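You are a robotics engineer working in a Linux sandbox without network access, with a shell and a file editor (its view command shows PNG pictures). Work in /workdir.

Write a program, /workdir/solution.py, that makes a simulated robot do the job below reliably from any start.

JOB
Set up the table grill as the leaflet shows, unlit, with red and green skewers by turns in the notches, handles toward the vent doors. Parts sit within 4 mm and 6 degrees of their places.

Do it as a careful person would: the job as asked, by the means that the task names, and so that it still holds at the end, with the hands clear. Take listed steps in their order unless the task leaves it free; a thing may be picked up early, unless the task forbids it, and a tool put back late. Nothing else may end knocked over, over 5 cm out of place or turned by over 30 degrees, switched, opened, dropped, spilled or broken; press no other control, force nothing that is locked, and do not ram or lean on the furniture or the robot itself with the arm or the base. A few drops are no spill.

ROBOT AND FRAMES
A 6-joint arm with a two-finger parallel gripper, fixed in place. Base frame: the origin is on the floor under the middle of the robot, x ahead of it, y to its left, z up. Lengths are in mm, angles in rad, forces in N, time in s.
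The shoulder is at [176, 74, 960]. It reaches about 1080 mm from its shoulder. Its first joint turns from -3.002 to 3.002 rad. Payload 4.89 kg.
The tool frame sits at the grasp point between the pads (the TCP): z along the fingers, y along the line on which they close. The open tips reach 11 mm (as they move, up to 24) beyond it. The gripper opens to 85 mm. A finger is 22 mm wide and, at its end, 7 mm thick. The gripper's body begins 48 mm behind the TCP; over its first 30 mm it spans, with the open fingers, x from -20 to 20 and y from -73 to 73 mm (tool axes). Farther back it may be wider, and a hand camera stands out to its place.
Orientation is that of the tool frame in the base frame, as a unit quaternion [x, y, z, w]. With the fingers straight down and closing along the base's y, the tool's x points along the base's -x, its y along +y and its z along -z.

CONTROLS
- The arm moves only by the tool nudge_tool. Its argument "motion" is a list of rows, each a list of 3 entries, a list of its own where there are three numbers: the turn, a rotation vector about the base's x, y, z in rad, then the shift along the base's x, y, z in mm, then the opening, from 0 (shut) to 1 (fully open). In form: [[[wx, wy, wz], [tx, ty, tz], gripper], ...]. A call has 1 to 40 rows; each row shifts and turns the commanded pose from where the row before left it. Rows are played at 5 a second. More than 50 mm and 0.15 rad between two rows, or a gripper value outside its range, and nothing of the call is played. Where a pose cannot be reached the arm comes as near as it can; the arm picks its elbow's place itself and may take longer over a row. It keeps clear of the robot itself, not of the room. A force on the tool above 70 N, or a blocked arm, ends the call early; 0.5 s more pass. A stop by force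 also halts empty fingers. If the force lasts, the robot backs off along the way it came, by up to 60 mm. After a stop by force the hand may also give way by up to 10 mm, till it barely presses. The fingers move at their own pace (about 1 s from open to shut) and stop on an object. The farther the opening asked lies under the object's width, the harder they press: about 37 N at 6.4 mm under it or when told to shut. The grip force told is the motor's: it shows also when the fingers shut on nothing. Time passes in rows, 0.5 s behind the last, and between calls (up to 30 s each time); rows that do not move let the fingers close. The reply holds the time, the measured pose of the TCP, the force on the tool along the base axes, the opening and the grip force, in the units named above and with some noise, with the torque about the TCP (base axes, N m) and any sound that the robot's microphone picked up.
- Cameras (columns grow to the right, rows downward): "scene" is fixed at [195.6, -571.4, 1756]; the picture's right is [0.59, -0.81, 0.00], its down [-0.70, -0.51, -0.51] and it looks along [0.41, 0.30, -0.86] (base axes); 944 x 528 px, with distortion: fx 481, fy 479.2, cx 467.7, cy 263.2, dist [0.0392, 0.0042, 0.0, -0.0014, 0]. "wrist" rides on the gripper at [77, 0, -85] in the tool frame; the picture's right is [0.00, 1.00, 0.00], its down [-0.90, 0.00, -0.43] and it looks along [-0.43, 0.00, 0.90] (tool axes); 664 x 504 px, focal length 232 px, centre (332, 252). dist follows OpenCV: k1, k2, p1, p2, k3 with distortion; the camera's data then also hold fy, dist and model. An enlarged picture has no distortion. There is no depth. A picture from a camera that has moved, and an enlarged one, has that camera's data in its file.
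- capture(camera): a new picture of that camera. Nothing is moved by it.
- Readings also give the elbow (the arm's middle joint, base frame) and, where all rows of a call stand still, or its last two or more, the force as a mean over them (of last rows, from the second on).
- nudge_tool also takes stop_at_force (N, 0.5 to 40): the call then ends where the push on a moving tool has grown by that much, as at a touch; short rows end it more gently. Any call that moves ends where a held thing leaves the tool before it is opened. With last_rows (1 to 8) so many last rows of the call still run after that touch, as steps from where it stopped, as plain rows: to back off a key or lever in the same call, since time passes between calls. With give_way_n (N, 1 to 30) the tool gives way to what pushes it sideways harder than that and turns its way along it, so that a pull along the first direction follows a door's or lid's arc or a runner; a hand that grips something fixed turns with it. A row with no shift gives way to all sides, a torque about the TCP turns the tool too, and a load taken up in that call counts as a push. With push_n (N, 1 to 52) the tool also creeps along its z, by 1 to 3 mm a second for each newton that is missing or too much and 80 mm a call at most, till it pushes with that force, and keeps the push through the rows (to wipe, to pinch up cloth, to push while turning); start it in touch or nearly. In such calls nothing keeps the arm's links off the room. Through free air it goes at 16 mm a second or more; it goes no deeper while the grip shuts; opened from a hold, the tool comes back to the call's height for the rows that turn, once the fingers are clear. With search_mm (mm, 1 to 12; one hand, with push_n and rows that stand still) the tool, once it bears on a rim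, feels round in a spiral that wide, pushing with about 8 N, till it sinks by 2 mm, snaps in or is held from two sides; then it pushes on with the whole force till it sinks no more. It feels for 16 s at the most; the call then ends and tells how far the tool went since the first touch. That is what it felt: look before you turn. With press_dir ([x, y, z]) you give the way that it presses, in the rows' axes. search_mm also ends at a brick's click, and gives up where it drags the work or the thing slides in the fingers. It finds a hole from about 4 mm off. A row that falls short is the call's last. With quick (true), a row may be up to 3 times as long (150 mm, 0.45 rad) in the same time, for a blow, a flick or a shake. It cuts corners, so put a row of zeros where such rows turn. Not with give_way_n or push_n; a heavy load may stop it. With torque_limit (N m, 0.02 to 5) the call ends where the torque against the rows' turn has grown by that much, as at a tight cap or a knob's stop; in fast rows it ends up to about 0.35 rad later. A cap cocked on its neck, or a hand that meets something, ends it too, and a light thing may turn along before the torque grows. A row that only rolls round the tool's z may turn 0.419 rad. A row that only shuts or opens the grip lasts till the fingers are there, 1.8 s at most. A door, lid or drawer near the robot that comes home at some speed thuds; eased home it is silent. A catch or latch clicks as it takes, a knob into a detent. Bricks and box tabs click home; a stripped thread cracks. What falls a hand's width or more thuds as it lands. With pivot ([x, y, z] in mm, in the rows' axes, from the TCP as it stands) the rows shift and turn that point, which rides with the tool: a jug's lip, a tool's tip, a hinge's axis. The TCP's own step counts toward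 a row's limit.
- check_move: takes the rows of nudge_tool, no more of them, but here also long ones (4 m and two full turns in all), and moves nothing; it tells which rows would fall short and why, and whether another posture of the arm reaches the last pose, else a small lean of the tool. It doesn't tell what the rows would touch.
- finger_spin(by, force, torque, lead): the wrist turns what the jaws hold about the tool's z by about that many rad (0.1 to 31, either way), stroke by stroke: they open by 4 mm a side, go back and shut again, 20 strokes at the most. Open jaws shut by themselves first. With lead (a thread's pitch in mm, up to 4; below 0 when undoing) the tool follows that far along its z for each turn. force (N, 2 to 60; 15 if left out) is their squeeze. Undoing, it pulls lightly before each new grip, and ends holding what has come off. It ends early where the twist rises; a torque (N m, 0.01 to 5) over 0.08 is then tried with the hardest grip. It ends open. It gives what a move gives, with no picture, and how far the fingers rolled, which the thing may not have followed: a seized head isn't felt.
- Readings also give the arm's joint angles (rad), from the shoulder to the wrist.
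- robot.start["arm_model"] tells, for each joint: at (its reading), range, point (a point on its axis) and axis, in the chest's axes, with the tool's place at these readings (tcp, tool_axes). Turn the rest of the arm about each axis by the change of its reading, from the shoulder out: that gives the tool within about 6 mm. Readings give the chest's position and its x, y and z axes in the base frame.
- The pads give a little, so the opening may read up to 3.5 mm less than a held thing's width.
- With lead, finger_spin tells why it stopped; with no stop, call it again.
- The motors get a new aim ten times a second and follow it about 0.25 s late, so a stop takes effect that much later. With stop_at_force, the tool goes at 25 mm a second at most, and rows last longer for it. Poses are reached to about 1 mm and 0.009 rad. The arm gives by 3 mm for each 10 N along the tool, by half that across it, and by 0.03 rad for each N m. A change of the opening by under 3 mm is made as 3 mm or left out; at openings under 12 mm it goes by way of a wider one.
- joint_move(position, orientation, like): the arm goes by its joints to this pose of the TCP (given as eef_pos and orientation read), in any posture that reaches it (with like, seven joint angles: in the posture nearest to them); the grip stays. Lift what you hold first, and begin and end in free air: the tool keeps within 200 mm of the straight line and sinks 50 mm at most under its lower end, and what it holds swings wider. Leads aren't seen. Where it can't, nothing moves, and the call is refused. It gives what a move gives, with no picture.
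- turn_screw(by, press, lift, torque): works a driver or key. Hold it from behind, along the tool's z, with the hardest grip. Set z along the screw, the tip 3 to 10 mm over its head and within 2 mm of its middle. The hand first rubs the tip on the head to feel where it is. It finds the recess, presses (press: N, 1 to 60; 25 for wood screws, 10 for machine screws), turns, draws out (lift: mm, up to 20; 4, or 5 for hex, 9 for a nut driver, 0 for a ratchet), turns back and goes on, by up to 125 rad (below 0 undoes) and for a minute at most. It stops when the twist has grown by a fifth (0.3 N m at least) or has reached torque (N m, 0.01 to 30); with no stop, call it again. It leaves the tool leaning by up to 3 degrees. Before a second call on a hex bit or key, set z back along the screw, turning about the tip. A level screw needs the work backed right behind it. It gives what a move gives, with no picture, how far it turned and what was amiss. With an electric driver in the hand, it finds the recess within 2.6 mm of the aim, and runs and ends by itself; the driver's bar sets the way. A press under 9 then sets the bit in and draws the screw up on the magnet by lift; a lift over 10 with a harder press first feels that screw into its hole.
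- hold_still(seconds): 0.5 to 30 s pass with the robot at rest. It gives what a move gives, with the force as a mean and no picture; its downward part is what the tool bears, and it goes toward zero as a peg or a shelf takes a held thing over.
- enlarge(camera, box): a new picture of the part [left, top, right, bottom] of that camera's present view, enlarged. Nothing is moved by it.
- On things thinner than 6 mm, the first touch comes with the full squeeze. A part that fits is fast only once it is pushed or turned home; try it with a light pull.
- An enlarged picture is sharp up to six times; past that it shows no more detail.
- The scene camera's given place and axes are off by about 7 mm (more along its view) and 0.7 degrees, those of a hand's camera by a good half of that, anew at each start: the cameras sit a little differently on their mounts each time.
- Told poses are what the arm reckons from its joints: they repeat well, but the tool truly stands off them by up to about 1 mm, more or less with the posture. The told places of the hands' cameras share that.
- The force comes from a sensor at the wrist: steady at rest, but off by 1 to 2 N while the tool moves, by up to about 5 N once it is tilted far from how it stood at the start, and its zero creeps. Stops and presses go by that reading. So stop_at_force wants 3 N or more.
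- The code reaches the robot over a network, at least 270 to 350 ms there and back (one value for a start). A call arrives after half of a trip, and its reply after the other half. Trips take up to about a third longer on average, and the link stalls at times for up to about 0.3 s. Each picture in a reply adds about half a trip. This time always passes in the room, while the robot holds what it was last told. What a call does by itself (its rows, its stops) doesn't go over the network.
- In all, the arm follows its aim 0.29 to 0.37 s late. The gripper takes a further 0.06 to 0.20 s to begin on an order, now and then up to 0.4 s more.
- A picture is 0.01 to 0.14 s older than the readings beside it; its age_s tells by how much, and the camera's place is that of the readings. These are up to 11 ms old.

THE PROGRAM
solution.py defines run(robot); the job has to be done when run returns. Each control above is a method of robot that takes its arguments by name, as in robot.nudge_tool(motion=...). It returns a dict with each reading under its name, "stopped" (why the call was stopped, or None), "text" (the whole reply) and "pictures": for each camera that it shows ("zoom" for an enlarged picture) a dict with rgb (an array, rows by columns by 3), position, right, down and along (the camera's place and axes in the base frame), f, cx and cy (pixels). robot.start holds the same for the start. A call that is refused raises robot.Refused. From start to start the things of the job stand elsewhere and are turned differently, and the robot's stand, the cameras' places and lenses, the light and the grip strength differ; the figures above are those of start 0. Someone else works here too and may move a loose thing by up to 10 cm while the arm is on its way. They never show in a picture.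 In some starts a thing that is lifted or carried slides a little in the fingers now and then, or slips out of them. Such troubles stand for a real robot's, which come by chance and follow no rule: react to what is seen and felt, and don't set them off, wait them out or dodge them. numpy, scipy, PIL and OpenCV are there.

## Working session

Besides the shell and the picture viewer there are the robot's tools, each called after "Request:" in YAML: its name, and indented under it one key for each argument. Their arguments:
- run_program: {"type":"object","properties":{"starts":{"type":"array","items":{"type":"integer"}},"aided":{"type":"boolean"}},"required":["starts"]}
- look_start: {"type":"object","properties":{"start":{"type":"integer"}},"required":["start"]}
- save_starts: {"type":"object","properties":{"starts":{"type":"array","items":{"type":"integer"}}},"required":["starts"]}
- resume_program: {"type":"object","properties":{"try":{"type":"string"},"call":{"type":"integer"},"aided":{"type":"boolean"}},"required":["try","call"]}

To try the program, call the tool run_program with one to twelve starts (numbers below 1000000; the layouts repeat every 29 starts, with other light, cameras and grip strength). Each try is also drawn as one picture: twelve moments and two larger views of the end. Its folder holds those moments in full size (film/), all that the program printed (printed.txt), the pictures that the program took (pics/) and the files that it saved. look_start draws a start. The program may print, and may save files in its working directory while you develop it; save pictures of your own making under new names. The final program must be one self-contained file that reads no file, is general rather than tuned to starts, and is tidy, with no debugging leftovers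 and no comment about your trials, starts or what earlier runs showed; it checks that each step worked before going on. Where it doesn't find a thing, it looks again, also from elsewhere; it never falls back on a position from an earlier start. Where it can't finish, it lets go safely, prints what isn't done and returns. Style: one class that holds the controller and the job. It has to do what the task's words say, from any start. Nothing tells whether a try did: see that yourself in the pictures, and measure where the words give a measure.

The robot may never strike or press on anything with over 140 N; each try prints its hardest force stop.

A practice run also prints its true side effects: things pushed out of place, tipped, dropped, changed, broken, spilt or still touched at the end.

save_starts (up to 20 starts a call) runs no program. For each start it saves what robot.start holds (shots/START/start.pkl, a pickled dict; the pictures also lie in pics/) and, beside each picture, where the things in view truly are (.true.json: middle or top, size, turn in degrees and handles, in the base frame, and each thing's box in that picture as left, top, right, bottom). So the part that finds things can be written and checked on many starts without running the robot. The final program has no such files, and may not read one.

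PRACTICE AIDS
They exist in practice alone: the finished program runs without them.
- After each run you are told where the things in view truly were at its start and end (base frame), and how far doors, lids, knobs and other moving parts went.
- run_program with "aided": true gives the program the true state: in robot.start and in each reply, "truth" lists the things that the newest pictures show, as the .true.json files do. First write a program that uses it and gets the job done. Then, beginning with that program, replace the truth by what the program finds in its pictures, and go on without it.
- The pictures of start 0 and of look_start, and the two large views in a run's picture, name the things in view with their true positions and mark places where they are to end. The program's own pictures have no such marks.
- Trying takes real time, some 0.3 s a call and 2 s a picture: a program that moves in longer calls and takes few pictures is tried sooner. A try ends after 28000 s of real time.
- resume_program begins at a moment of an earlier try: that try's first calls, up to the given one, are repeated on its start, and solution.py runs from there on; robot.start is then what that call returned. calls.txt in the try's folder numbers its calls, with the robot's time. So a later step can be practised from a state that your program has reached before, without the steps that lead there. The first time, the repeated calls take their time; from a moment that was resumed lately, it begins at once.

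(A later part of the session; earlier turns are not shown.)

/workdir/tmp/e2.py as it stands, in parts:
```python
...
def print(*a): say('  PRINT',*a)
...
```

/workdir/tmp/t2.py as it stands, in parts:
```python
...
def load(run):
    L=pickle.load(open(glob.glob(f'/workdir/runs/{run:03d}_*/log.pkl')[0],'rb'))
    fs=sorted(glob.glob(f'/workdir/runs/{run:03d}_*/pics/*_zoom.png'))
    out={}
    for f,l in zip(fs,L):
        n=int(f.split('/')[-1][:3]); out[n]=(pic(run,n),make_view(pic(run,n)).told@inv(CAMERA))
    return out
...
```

View /workdir/tmp/m.png

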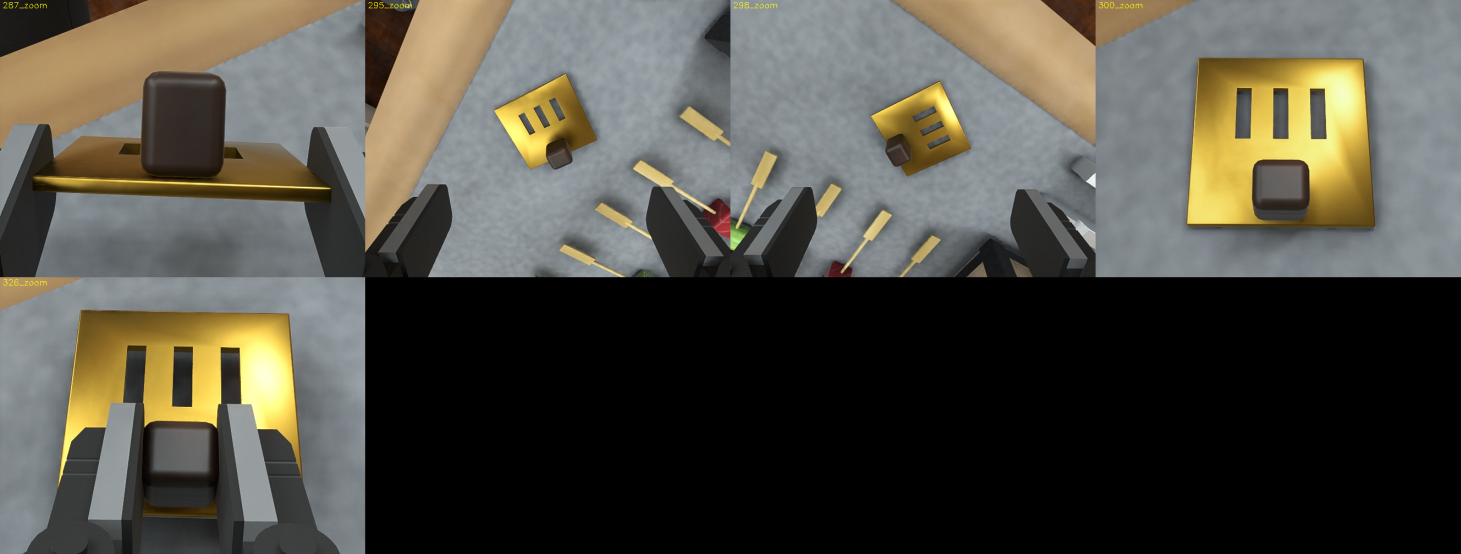

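```bash
cd /workdir/tmp && python3 - <<'E'
import pickle
L=pickle.load(open('/workdir/runs/021_start73/log.pkl','rb'))
print(L[267][0],list(L[267][2].keys()))
for i,(n,k,r) in enumerate(L):
    if 230<=i+1<=312 and r.get('truth'):
        print(i+1,n,[(t['name'][:5],[round(v,1) for v in t.get('middle',t.get('top'))]) for t in r['truth'] if 'skew' in t['name'] or 'grill' in t['name'] or 'mat' in t['name']][:4])
E
ls ../runs/021_start73/pics | sed -n '150,175p' | tr '\n' ' '; cat e2.py | head -70
```

```text
enlarge ['stopped', 'text', '1.50 times; it has an f, cx and cy of its own', 'truth']
312_zoom.png 323_zoom.json 323_zoom.png 324_zoom.json 324_zoom.png 326_zoom.json 326_zoom.png 335_zoom.json 335_zoom.png 337_zoom.json 337_zoom.png 339_zoom.json 339_zoom.png 341_zoom.json 341_zoom.png 343_zoom.json 343_zoom.png 345_zoom.json 345_zoom.png 347_zoom.json 347_zoom.png 349_zoom.json 349_zoom.png 352_zoom.json 352_zoom.png 354_zoom.json SKEW={}
class Dev(GrillJob):
    def G(s,T): return six(inv(s.grill)@T)
    def tag(s): return f"[{s.robot.n} t{s.robot.last.get('clock',0):.0f}]"
    def find_grill(s):
        super().find_grill(); pickle.dump((s.grill,s.mount),open('cal.pkl','wb'))
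    def snap(s):
        pickle.dump(dict(n=s.robot.n,grill=s.grill,mount=s.mount,biases=s.biases,opening=s.opening,things=[(t.kind,t.frame,next((i for i,q in enumerate(STEPS) if q is t.step),None),t.sure) for t in s.things]),open(f'snap{s.robot.n:04d}.pkl','wb'))
    def install(s,step):
        s.snap(); say(s.tag(),'INSTALL',step.kind,six(step.seat)[:2])
        try: return super().install(step)
        except RuntimeError as e: say(s.tag(),'   SETBACK',e); raise
    def take_stock(s,views):
        super().take_stock(views); say(s.tag(),' stock',' '.join(f"{t.kind[:5]}:{t.score:.2f}" for t in s.parts() if not t.step))
    def search(s,kind,h):
        n=len(s.things); super().search(kind,h); say(s.tag(),' search_grill',[(s.G(t.frame),round(t.score,2)) for t in s.things[n:]])
    def locate(s,thing):
        try: return super().locate(thing)
        finally: say(s.tag(),' locate',s.G(thing.frame),round(thing.score,2))
    def shove(s,thing,stroke):
        say(s.tag(),' SHOVE',thing.kind,round(stroke.cost,1),s.G(thing.frame),s.G(stroke.landed),'lean',round(slant(-stroke.path[0][:3,2]))); super().shove(thing,stroke)
    def slide(s,thing,p):
        say(s.tag(),f" slide c{p.cost:.1f} in {p.entry.room:.1f}@{p.entry.opening:.0f} out {p.exit.room:.1f}@{p.exit.opening:.0f}",s.G(thing.frame)); super().slide(thing,p)
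    def insert(s,step,p):
        k=next(i for i,q in enumerate(STEPS) if q is step)
        if k in SKEW: p.goal.frame=s.grill@shift(*SKEW.pop(k))@inv(s.grill)@p.goal.frame; say('   SKEWED',k)
        super().insert(step,p)
    def confirm(s,thing):
        f=thing.frame
        try: super().confirm(thing)
        finally: say(s.tag(),' approach',round(s.lastscore,2),six(inv(f)@thing.frame))
    def pick(s,thing,p):
        a=thing.frame@p.grip.taken; b=p.goal.frame@p.grip.held; f=thing.frame
        say(s.tag(),f" plan c{p.cost:.1f} w{p.grip.width} lean {slant(-a[:3,2]):.0f}/{slant(-b[:3,2]):.0f} roll {posture(a,s.shoulder).roll:.1f}/{posture(b,s.shoulder).roll:.1f} in {p.entry.room:.1f} out {p.exit.room:.1f}@{p.exit.opening:.0f} lift {p.lift} at",s.G(f)[:3])
        super().pick(thing,p); say(s.tag(),' picked width',s.width,'cmd',round(s.opening,1),'N',s.squeeze)
    lastscore=0
    def fits(s,thing,views,starts,spread,axes=None):
        r=super().fits(thing,views,starts,spread,axes); s.lastscore=r[0].score; return r
    def sight_grill(s,views,covers):
        r=super().sight_grill(views,covers); s.gscore=agreement(MODELS['grill'],r,views,covers); return r
    def regard(s,*a):
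        h=s.held.frame; r=super().regard(*a); pads=shift(z=tip_reach(s.held.grip.width)-6)
        if not s.held.grip.gentle: say(s.tag(),' regard',round(s.lastscore,2),'slide',six(inv(pads)@s.held.frame@inv(h)@pads))
        return r
    def aim(s,seat):
        r=super().aim(seat); say(s.tag(),' grill',round(s.gscore,2),s.G(r)[[0,1,2,5]]); return r
    def lower(s,*legs,**k):
        a=s.tool; r=super().lower(*legs,**k)
        if r or s.held: say(s.tag(),' lower',r,round(sum(l[0] for l in legs),1),'went',(s.grill[:3,:3].T@(s.tool[:3,3]-a[:3,3])).round(1),'F',s.robot.last['contact_force'],*(['thing',s.G(s.tool@s.held.frame)] if s.held else []))
        return r
    def seated(s,thing,step,views,*a):
        r=super().seated(thing,step,views,*a); seat=s.grill@step.seat
        say(s.tag(),' seated',thing.kind,len(views),r,round(thing.score,2),six(inv(seat)@nearest_twin(thing.shape,thing.frame,seat))); return r
    def release(s,o,**k):
        super().release(o,**k); s.released=len(s.robot.log)
    def review(s,*a):
        s.snap(); return super().review(*a)
NAMES={'charcoal log':'log','notched rail':'rail','tuna skewer':'red skewer','leek skewer':'green skewer'}
def verdict(spy,j):
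    if not spy.truth: return
    n0=getattr(j,'released',0); spy.capture(camera='scene'); T=[]
    for name,kw,r in spy.log[n0:][::-1]:
        for t in r.get('truth') or []:
            if not any(t['name']==u['name'] and norm(np.array(t['centre'])-u['centre'])<8 for u in T): T.append(t)
    g=[t for t in T if t['name']=='table grill'][0]; out=[]
    d=np.array(g['centre'])-carry(j.grill,(0,25,55)); say('grill error',-d.round(1))
    G=shift(*(d-np.clip(d,-.3,.3)*(1,1,0)))@j.grill; R=[]
    for st in STEPS:
        want=carry(st.seat,MODELS[st.kind].middle)*1
        if st.kind=='log': want[1]=np.sign(want[1])*20Traceback (most recent call last):
  File "<stdin>", line 6, in <module>
TypeError: 'NoneType' object is not iterable
```

```bash
cd /workdir/tmp && python3 - <<'E'
import pickle
L=pickle.load(open('/workdir/runs/021_start73/log.pkl','rb'))
print(L[267][2]['truth'][0])
for i,(n,k,r) in enumerate(L):
    if 230<=i+1<=312 and r.get('truth'):
        print(i+1,n,[(t['name'][:5],[round(v,1) for v in t['centre']]) for t in r['truth'] if 'skew' in t['name'] or 'grill' in t['name'] or 'mat' in t['name']][:5])
E
```

```text
{'name': 'table grill', 'centre': [593.0, -341.0, 803.0], 'size': [270.0, 222.0, 110.0], 'yaw': -135.0, 'tilt': 0, 'foot_top_z': [748.0, 858.0]}
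230 nudge_tool [('table', [593.0, -341.0, 803.0]), ('tuna ', [478.0, -473.0, 758.0]), ('leek ', [376.0, -575.0, 758.0]), ('tuna ', [444.0, -507.0, 758.0]), ('leek ', [342.0, -609.0, 758.0])]
231 nudge_tool [('table', [593.0, -341.0, 803.0]), ('tuna ', [478.0, -473.0, 758.0]), ('leek ', [376.0, -575.0, 758.0]), ('tuna ', [444.0, -507.0, 758.0]), ('leek ', [342.0, -609.0, 758.0])]
232 nudge_tool [('table', [593.0, -341.0, 803.0]), ('tuna ', [478.0, -473.0, 758.0]), ('leek ', [376.0, -575.0, 758.0]), ('tuna ', [444.0, -507.0, 758.0]), ('leek ', [342.0, -609.0, 758.0])]
233 nudge_tool [('table', [593.0, -341.0, 803.0]), ('tuna ', [478.0, -473.0, 758.0]), ('leek ', [376.0, -575.0, 758.0]), ('tuna ', [444.0, -507.0, 758.0]), ('leek ', [342.0, -609.0, 758.0])]
234 enlarge [('table', [593.0, -341.0, 803.0]), ('tuna ', [478.0, -473.0, 758.0]), ('leek ', [376.0, -575.0, 758.0]), ('tuna ', [444.0, -507.0, 758.0]), ('leek ', [342.0, -609.0, 758.0])]
235 nudge_tool [('table', [593.0, -341.0, 803.0]), ('tuna ', [478.0, -473.0, 758.0]), ('leek ', [376.0, -575.0, 758.0]), ('tuna ', [444.0, -507.0, 758.0]), ('leek ', [342.0, -609.0, 758.0])]
236 enlarge [('table', [593.0, -341.0, 803.0]), ('tuna ', [478.0, -473.0, 758.0]), ('leek ', [376.0, -575.0, 758.0]), ('tuna ', [444.0, -507.0, 758.0]), ('leek ', [342.0, -609.0, 758.0])]
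237 nudge_tool [('table', [593.0, -341.0, 803.0]), ('tuna ', [478.0, -473.0, 758.0]), ('leek ', [376.0, -575.0, 758.0]), ('tuna ', [444.0, -507.0, 758.0]), ('leek ', [342.0, -609.0, 758.0])]
238 nudge_tool [('table', [593.0, -341.0, 803.0]), ('tuna ', [478.0, -473.0, 758.0]), ('leek ', [376.0, -575.0, 758.0]), ('tuna ', [444.0, -507.0, 758.0]), ('leek ', [342.0, -609.0, 758.0])]
239 nudge_tool [('table', [593.0, -341.0, 803.0]), ('tuna ', [478.0, -473.0, 758.0]), ('leek ', [376.0, -575.0, 758.0]), ('tuna ', [444.0, -507.0, 758.0]), ('leek ', [342.0, -609.0, 758.0])]
240 nudge_tool [('table', [593.0, -341.0, 803.0]), ('tuna ', [478.0, -473.0, 758.0]), ('leek ', [376.0, -575.0, 758.0]), ('tuna ', [444.0, -507.0, 758.0]), ('leek ', [342.0, -609.0, 758.0])]
241 nudge_tool [('table', [593.0, -341.0, 803.0]), ('tuna ', [478.0, -473.0, 758.0]), ('leek ', [376.0, -575.0, 758.0]), ('tuna ', [444.0, -507.0, 758.0]), ('leek ', [342.0, -609.0, 758.0])]
242 nudge_tool [('table', [593.0, -341.0, 803.0]), ('tuna ', [478.0, -473.0, 758.0]), ('leek ', [376.0, -575.0, 758.0]), ('tuna ', [444.0, -507.0, 758.0]), ('leek ', [342.0, -609.0, 758.0])]
243 nudge_tool [('table', [593.0, -341.0, 803.0]), ('tuna ', [478.0, -473.0, 758.0]), ('leek ', [376.0, -575.0, 758.0]), ('tuna ', [444.0, -507.0, 758.0]), ('leek ', [342.0, -609.0, 758.0])]
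244 enlarge [('table', [593.0, -341.0, 803.0]), ('tuna ', [478.0, -473.0, 758.0]), ('leek ', [376.0, -575.0, 758.0]), ('tuna ', [444.0, -507.0, 758.0]), ('leek ', [342.0, -609.0, 758.0])]
245 nudge_tool [('table', [593.0, -341.0, 803.0]), ('tuna ', [478.0, -473.0, 758.0]), ('leek ', [376.0, -575.0, 758.0]), ('tuna ', [444.0, -507.0, 758.0]), ('leek ', [342.0, -609.0, 758.0])]
246 nudge_tool [('table', [593.0, -341.0, 803.0]), ('tuna ', [478.0, -473.0, 758.0]), ('leek ', [376.0, -575.0, 758.0]), ('tuna ', [444.0, -507.0, 758.0]), ('leek ', [342.0, -609.0, 758.0])]
247 nudge_tool [('table', [593.0, -341.0, 803.0]), ('tuna ', [478.0, -473.0, 758.0]), ('leek ', [376.0, -575.0, 758.0]), ('tuna ', [444.0, -507.0, 758.0]), ('leek ', [342.0, -609.0, 758.0])]
248 nudge_tool [('table', [593.0, -341.0, 803.0]), ('tuna ', [478.0, -473.0, 758.0]), ('leek ', [376.0, -575.0, 758.0]), ('tuna ', [444.0, -507.0, 758.0]), ('leek ', [342.0, -609.0, 758.0])]
249 nudge_tool [('table', [593.0, -341.0, 803.0]), ('tuna ', [478.0, -473.0, 758.0]), ('leek ', [376.0, -575.0, 758.0]), ('tuna ', [444.0, -507.0, 758.0]), ('leek ', [342.0, -609.0, 758.0])]
250 nudge_tool [('table', [593.0, -341.0, 803.0]), ('tuna ', [478.0, -473.0, 758.0]), ('leek ', [376.0, -575.0, 758.0]), ('tuna ', [444.0, -507.0, 758.0]), ('leek ', [342.0, -609.0, 758.0])]
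251 nudge_tool [('table', [593.0, -341.0, 803.0]), ('tuna ', [478.0, -473.0, 758.0]), ('leek ', [376.0, -575.0, 758.0]), ('tuna ', [444.0, -507.0, 758.0]), ('leek ', [342.0, -609.0, 758.0])]
252 enlarge [('table', [593.0, -341.0, 803.0]), ('tuna ', [478.0, -473.0, 758.0]), ('leek ', [376.0, -575.0, 758.0]), ('tuna ', [444.0, -507.0, 758.0]), ('leek ', [342.0, -609.0, 758.0])]
253 nudge_tool [('table', [593.0, -341.0, 803.0]), ('tuna ', [478.0, -473.0, 758.0]), ('leek ', [376.0, -575.0, 758.0]), ('tuna ', [444.0, -507.0, 758.0]), ('leek ', [342.0, -609.0, 758.0])]
254 enlarge [('table', [593.0, -341.0, 803.0]), ('tuna ', [478.0, -473.0, 758.0]), ('leek ', [376.0, -575.0, 758.0]), ('tuna ', [444.0, -507.0, 758.0]), ('leek ', [342.0, -609.0, 758.0])]
255 nudge_tool [('table', [593.0, -341.0, 803.0]), ('tuna ', [478.0, -473.0, 758.0]), ('leek ', [376.0, -575.0, 758.0]), ('tuna ', [444.0, -507.0, 758.0]), ('leek ', [342.0, -609.0, 758.0])]
256 enlarge [('table', [593.0, -341.0, 803.0]), ('tuna ', [478.0, -473.0, 758.0]), ('leek ', [376.0, -575.0, 758.0]), ('tuna ', [444.0, -507.0, 758.0]), ('leek ', [342.0, -609.0, 758.0])]
257 nudge_tool [('table', [593.0, -341.0, 803.0]), ('tuna ', [478.0, -473.0, 758.0]), ('leek ', [376.0, -575.0, 758.0]), ('tuna ', [444.0, -507.0, 758.0]), ('leek ', [342.0, -609.0, 758.0])]
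258 nudge_tool [('table', [593.0, -341.0, 803.0]), ('tuna ', [478.0, -473.0, 758.0]), ('leek ', [376.0, -575.0, 758.0]), ('tuna ', [444.0, -507.0, 758.0]), ('leek ', [342.0, -609.0, 758.0])]
259 nudge_tool [('table', [593.0, -341.0, 803.0]), ('tuna ', [478.0, -473.0, 758.0]), ('leek ', [376.0, -575.0, 758.0]), ('tuna ', [444.0, -507.0, 758.0]), ('leek ', [342.0, -609.0, 758.0])]
260 nudge_tool [('table', [593.0, -341.0, 803.0]), ('tuna ', [478.0, -473.0, 758.0]), ('leek ', [376.0, -575.0, 758.0]), ('tuna ', [444.0, -507.0, 758.0]), ('leek ', [342.0, -609.0, 758.0])]
261 nudge_tool [('table', [593.0, -341.0, 803.0]), ('tuna ', [478.0, -473.0, 758.0]), ('leek ', [376.0, -575.0, 758.0]), ('tuna ', [444.0, -507.0, 758.0]), ('leek ', [342.0, -609.0, 758.0])]
262 nudge_tool [('table', [593.0, -341.0, 803.0]), ('tuna ', [478.0, -473.0, 758.0]), ('leek ', [376.0, -575.0, 758.0]), ('tuna ', [444.0, -507.0, 758.0]), ('leek ', [342.0, -609.0, 758.0])]
263 nudge_tool [('table', [593.0, -341.0, 803.0]), ('tuna ', [478.0, -473.0, 758.0]), ('leek ', [376.0, -575.0, 758.0]), ('tuna ', [444.0, -507.0, 758.0]), ('leek ', [342.0, -609.0, 758.0])]
264 enlarge [('table', [593.0, -341.0, 803.0]), ('tuna ', [478.0, -473.0, 758.0]), ('leek ', [376.0, -575.0, 758.0]), ('tuna ', [444.0, -507.0, 758.0]), ('leek ', [342.0, -609.0, 758.0])]
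265 enlarge [('table', [593.0, -341.0, 803.0]), ('tuna ', [478.0, -473.0, 758.0]), ('leek ', [376.0, -575.0, 758.0]), ('tuna ', [444.0, -507.0, 758.0]), ('leek ', [342.0, -609.0, 758.0])]
266 nudge_tool [('table', [593.0, -341.0, 803.0]), ('tuna ', [478.0, -473.0, 758.0]), ('leek ', [376.0, -575.0, 758.0]), ('tuna ', [444.0, -507.0, 758.0]), ('leek ', [342.0, -609.0, 758.0])]
267 enlarge [('table', [593.0, -341.0, 803.0]), ('tuna ', [478.0, -473.0, 758.0]), ('leek ', [376.0, -575.0, 758.0]), ('tuna ', [444.0, -507.0, 758.0]), ('leek ', [342.0, -609.0, 758.0])]
268 enlarge [('table', [593.0, -341.0, 803.0]), ('tuna ', [478.0, -473.0, 758.0]), ('leek ', [376.0, -575.0, 758.0]), ('tuna ', [444.0, -507.0, 758.0]), ('leek ', [342.0, -609.0, 758.0])]
269 nudge_tool [('table', [593.0, -341.0, 803.0]), ('tuna ', [478.0, -473.0, 758.0]), ('leek ', [376.0, -575.0, 758.0]), ('tuna ', [444.0, -507.0, 758.0]), ('leek ', [342.0, -609.0, 758.0])]
270 nudge_tool [('table', [593.0, -341.0, 803.0]), ('tuna ', [478.0, -473.0, 758.0]), ('leek ', [376.0, -575.0, 758.0]), ('tuna ', [444.0, -507.0, 758.0]), ('leek ', [342.0, -609.0, 758.0])]
271 nudge_tool [('table', [593.0, -341.0, 803.0]), ('tuna ', [478.0, -473.0, 758.0]), ('leek ', [376.0, -575.0, 758.0]), ('tuna ', [444.0, -507.0, 758.0]), ('leek ', [342.0, -609.0, 758.0])]
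272 nudge_tool [('table', [593.0, -341.0, 803.0]), ('tuna ', [478.0, -473.0, 758.0]), ('leek ', [376.0, -575.0, 758.0]), ('tuna ', [444.0, -507.0, 758.0]), ('leek ', [342.0, -609.0, 758.0])]
273 nudge_tool [('table', [593.0, -341.0, 803.0]), ('tuna ', [478.0, -473.0, 758.0]), ('leek ', [376.0, -575.0, 758.0]), ('tuna ', [444.0, -507.0, 758.0]), ('leek ', [342.0, -609.0, 758.0])]
274 nudge_tool [('table', [594.0, -339.0, 816.0]), ('tuna ', [478.0, -473.0, 776.0]), ('leek ', [376.0, -575.0, 780.0]), ('tuna ', [444.0, -507.0, 777.0]), ('leek ', [343.0, -609.0, 781.0])]
275 nudge_tool [('table', [594.0, -339.0, 815.0]), ('tuna ', [478.0, -473.0, 775.0]), ('leek ', [377.0, -575.0, 779.0]), ('tuna ', [444.0, -507.0, 777.0]), ('leek ', [343.0, -609.0, 781.0])]
276 nudge_tool [('table', [594.0, -339.0, 815.0]), ('tuna ', [478.0, -473.0, 775.0]), ('leek ', [377.0, -575.0, 779.0]), ('tuna ', [444.0, -507.0, 777.0]), ('leek ', [343.0, -609.0, 781.0])]
277 nudge_tool [('table', [594.0, -339.0, 816.0]), ('tuna ', [478.0, -473.0, 776.0]), ('leek ', [377.0, -575.0, 780.0]), ('tuna ', [444.0, -507.0, 777.0]), ('leek ', [343.0, -609.0, 781.0])]
278 enlarge [('table', [594.0, -339.0, 816.0]), ('tuna ', [478.0, -473.0, 776.0]), ('leek ', [377.0, -575.0, 780.0]), ('tuna ', [444.0, -507.0, 777.0]), ('leek ', [343.0, -609.0, 781.0])]
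279 enlarge [('table', [594.0, -339.0, 816.0]), ('tuna ', [478.0, -473.0, 776.0]), ('leek ', [377.0, -575.0, 780.0]), ('tuna ', [444.0, -507.0, 777.0]), ('leek ', [343.0, -609.0, 781.0])]
280 nudge_tool [('table', [594.0, -339.0, 816.0]), ('tuna ', [478.0, -473.0, 776.0]), ('leek ', [377.0, -575.0, 780.0]), ('tuna ', [444.0, -507.0, 777.0]), ('leek ', [343.0, -609.0, 781.0])]
281 enlarge [('table', [594.0, -339.0, 816.0]), ('tuna ', [478.0, -473.0, 776.0]), ('leek ', [377.0, -575.0, 780.0]), ('tuna ', [444.0, -507.0, 777.0]), ('leek ', [343.0, -609.0, 781.0])]
282 nudge_tool [('table', [594.0, -339.0, 816.0]), ('tuna ', [478.0, -473.0, 776.0]), ('leek ', [377.0, -575.0, 780.0]), ('tuna ', [444.0, -507.0, 777.0]), ('leek ', [343.0, -609.0, 781.0])]
283 nudge_tool [('table', [594.0, -339.0, 815.0]), ('tuna ', [478.0, -473.0, 775.0]), ('leek ', [377.0, -575.0, 779.0]), ('tuna ', [444.0, -507.0, 777.0]), ('leek ', [343.0, -609.0, 781.0])]
284 nudge_tool [('table', [594.0, -339.0, 816.0]), ('tuna ', [478.0, -473.0, 776.0]), ('leek ', [377.0, -575.0, 780.0]), ('tuna ', [444.0, -507.0, 777.0]), ('leek ', [343.0, -609.0, 781.0])]
285 nudge_tool [('table', [594.0, -339.0, 816.0]), ('tuna ', [478.0, -473.0, 776.0]), ('leek ', [377.0, -575.0, 780.0]), ('tuna ', [444.0, -507.0, 777.0]), ('leek ', [343.0, -609.0, 781.0])]
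286 nudge_tool [('table', [594.0, -339.0, 816.0]), ('tuna ', [478.0, -473.0, 776.0]), ('leek ', [377.0, -575.0, 780.0]), ('tuna ', [444.0, -507.0, 777.0]), ('leek ', [343.0, -609.0, 781.0])]
287 nudge_tool [('table', [594.0, -339.0, 816.0]), ('tuna ', [478.0, -473.0, 776.0]), ('leek ', [377.0, -575.0, 780.0]), ('tuna ', [444.0, -507.0, 777.0]), ('leek ', [343.0, -609.0, 781.0])]
288 nudge_tool [('table', [594.0, -339.0, 816.0]), ('tuna ', [478.0, -473.0, 776.0]), ('leek ', [377.0, -575.0, 780.0]), ('tuna ', [444.0, -507.0, 777.0]), ('leek ', [343.0, -609.0, 781.0])]
289 enlarge [('table', [594.0, -339.0, 816.0]), ('tuna ', [478.0, -473.0, 776.0]), ('leek ', [377.0, -575.0, 780.0]), ('tuna ', [444.0, -507.0, 777.0]), ('leek ', [343.0, -609.0, 781.0])]
290 nudge_tool [('table', [594.0, -339.0, 816.0]), ('tuna ', [478.0, -473.0, 776.0]), ('leek ', [377.0, -575.0, 780.0]), ('tuna ', [444.0, -507.0, 777.0]), ('leek ', [343.0, -609.0, 781.0])]
291 enlarge [('table', [594.0, -339.0, 816.0]), ('tuna ', [478.0, -473.0, 776.0]), ('leek ', [377.0, -575.0, 780.0]), ('tuna ', [444.0, -507.0, 777.0]), ('leek ', [343.0, -609.0, 781.0])]
292 nudge_tool [('table', [594.0, -339.0, 816.0]), ('tuna ', [478.0, -473.0, 776.0]), ('leek ', [377.0, -575.0, 780.0]), ('tuna ', [444.0, -507.0, 777.0]), ('leek ', [343.0, -609.0, 781.0])]
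293 enlarge [('table', [594.0, -339.0, 816.0]), ('tuna ', [478.0, -473.0, 776.0]), ('leek ', [377.0, -575.0, 780.0]), ('tuna ', [444.0, -507.0, 777.0]), ('leek ', [343.0, -609.0, 781.0])]
294 nudge_tool [('table', [594.0, -339.0, 816.0]), ('tuna ', [478.0, -473.0, 776.0]), ('leek ', [377.0, -575.0, 780.0]), ('tuna ', [444.0, -507.0, 777.0]), ('leek ', [343.0, -609.0, 781.0])]
295 enlarge [('table', [594.0, -339.0, 816.0]), ('tuna ', [478.0, -473.0, 776.0]), ('leek ', [377.0, -575.0, 780.0]), ('tuna ', [444.0, -507.0, 777.0]), ('leek ', [343.0, -609.0, 781.0])]
296 nudge_tool [('table', [594.0, -339.0, 816.0]), ('tuna ', [478.0, -473.0, 776.0]), ('leek ', [377.0, -575.0, 780.0]), ('tuna ', [444.0, -507.0, 777.0]), ('leek ', [343.0, -609.0, 781.0])]
297 enlarge [('table', [594.0, -339.0, 816.0]), ('tuna ', [478.0, -473.0, 776.0]), ('leek ', [377.0, -575.0, 780.0]), ('tuna ', [444.0, -507.0, 777.0]), ('leek ', [343.0, -609.0, 781.0])]
298 nudge_tool [('table', [594.0, -339.0, 816.0]), ('tuna ', [478.0, -473.0, 776.0]), ('leek ', [377.0, -575.0, 780.0]), ('tuna ', [444.0, -507.0, 777.0]), ('leek ', [343.0, -609.0, 781.0])]
299 enlarge [('table', [594.0, -339.0, 816.0]), ('tuna ', [478.0, -473.0, 776.0]), ('leek ', [377.0, -575.0, 780.0]), ('tuna ', [444.0, -507.0, 777.0]), ('leek ', [343.0, -609.0, 781.0])]
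300 nudge_tool [('table', [594.0, -339.0, 816.0]), ('tuna ', [478.0, -473.0, 776.0]), ('leek ', [377.0, -575.0, 780.0]), ('tuna ', [444.0, -507.0, 777.0]), ('leek ', [343.0, -609.0, 781.0])]
301 enlarge [('table', [594.0, -339.0, 816.0]), ('tuna ', [478.0, -473.0, 776.0]), ('leek ', [377.0, -575.0, 780.0]), ('tuna ', [444.0, -507.0, 777.0]), ('leek ', [343.0, -609.0, 781.0])]
302 nudge_tool [('table', [594.0, -339.0, 816.0]), ('tuna ', [478.0, -473.0, 776.0]), ('leek ', [377.0, -575.0, 780.0]), ('tuna ', [444.0, -507.0, 777.0]), ('leek ', [343.0, -609.0, 781.0])]
303 enlarge [('table', [594.0, -339.0, 816.0]), ('tuna ', [478.0, -473.0, 776.0]), ('leek ', [377.0, -575.0, 780.0]), ('tuna ', [444.0, -507.0, 777.0]), ('leek ', [343.0, -609.0, 781.0])]
304 nudge_tool [('table', [594.0, -339.0, 816.0]), ('tuna ', [478.0, -473.0, 776.0]), ('leek ', [377.0, -575.0, 780.0]), ('tuna ', [444.0, -507.0, 777.0]), ('leek ', [343.0, -609.0, 781.0])]
305 enlarge [('table', [594.0, -339.0, 816.0]), ('tuna ', [478.0, -473.0, 776.0]), ('leek ', [377.0, -575.0, 780.0]), ('tuna ', [444.0, -507.0, 777.0]), ('leek ', [343.0, -609.0, 781.0])]
306 nudge_tool [('table', [594.0, -339.0, 816.0]), ('tuna ', [478.0, -473.0, 776.0]), ('leek ', [377.0, -575.0, 780.0]), ('tuna ', [444.0, -507.0, 777.0]), ('leek ', [343.0, -609.0, 781.0])]
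307 enlarge [('table', [594.0, -339.0, 816.0]), ('tuna ', [478.0, -473.0, 776.0]), ('leek ', [377.0, -575.0, 780.0]), ('tuna ', [444.0, -507.0, 777.0]), ('leek ', [343.0, -609.0, 781.0])]
308 nudge_tool [('table', [594.0, -339.0, 816.0]), ('tuna ', [478.0, -473.0, 776.0]), ('leek ', [377.0, -575.0, 780.0]), ('tuna ', [444.0, -507.0, 777.0]), ('leek ', [343.0, -609.0, 781.0])]
309 enlarge [('table', [594.0, -339.0, 816.0]), ('tuna ', [478.0, -473.0, 776.0]), ('leek ', [377.0, -575.0, 780.0]), ('tuna ', [444.0, -507.0, 777.0]), ('leek ', [343.0, -609.0, 781.0])]
310 nudge_tool [('table', [594.0, -339.0, 816.0]), ('tuna ', [478.0, -473.0, 776.0]), ('leek ', [377.0, -575.0, 780.0]), ('tuna ', [444.0, -507.0, 777.0]), ('leek ', [343.0, -609.0, 781.0])]
311 enlarge [('table', [594.0, -339.0, 816.0]), ('tuna ', [478.0, -473.0, 776.0]), ('leek ', [377.0, -575.0, 780.0]), ('tuna ', [444.0, -507.0, 777.0]), ('leek ', [343.0, -609.0, 781.0])]
312 nudge_tool [('table', [594.0, -339.0, 816.0]), ('tuna ', [478.0, -473.0, 776.0]), ('leek ', [377.0, -575.0, 780.0]), ('tuna ', [444.0, -507.0, 777.0]), ('leek ', [343.0, -609.0, 781.0])]
```

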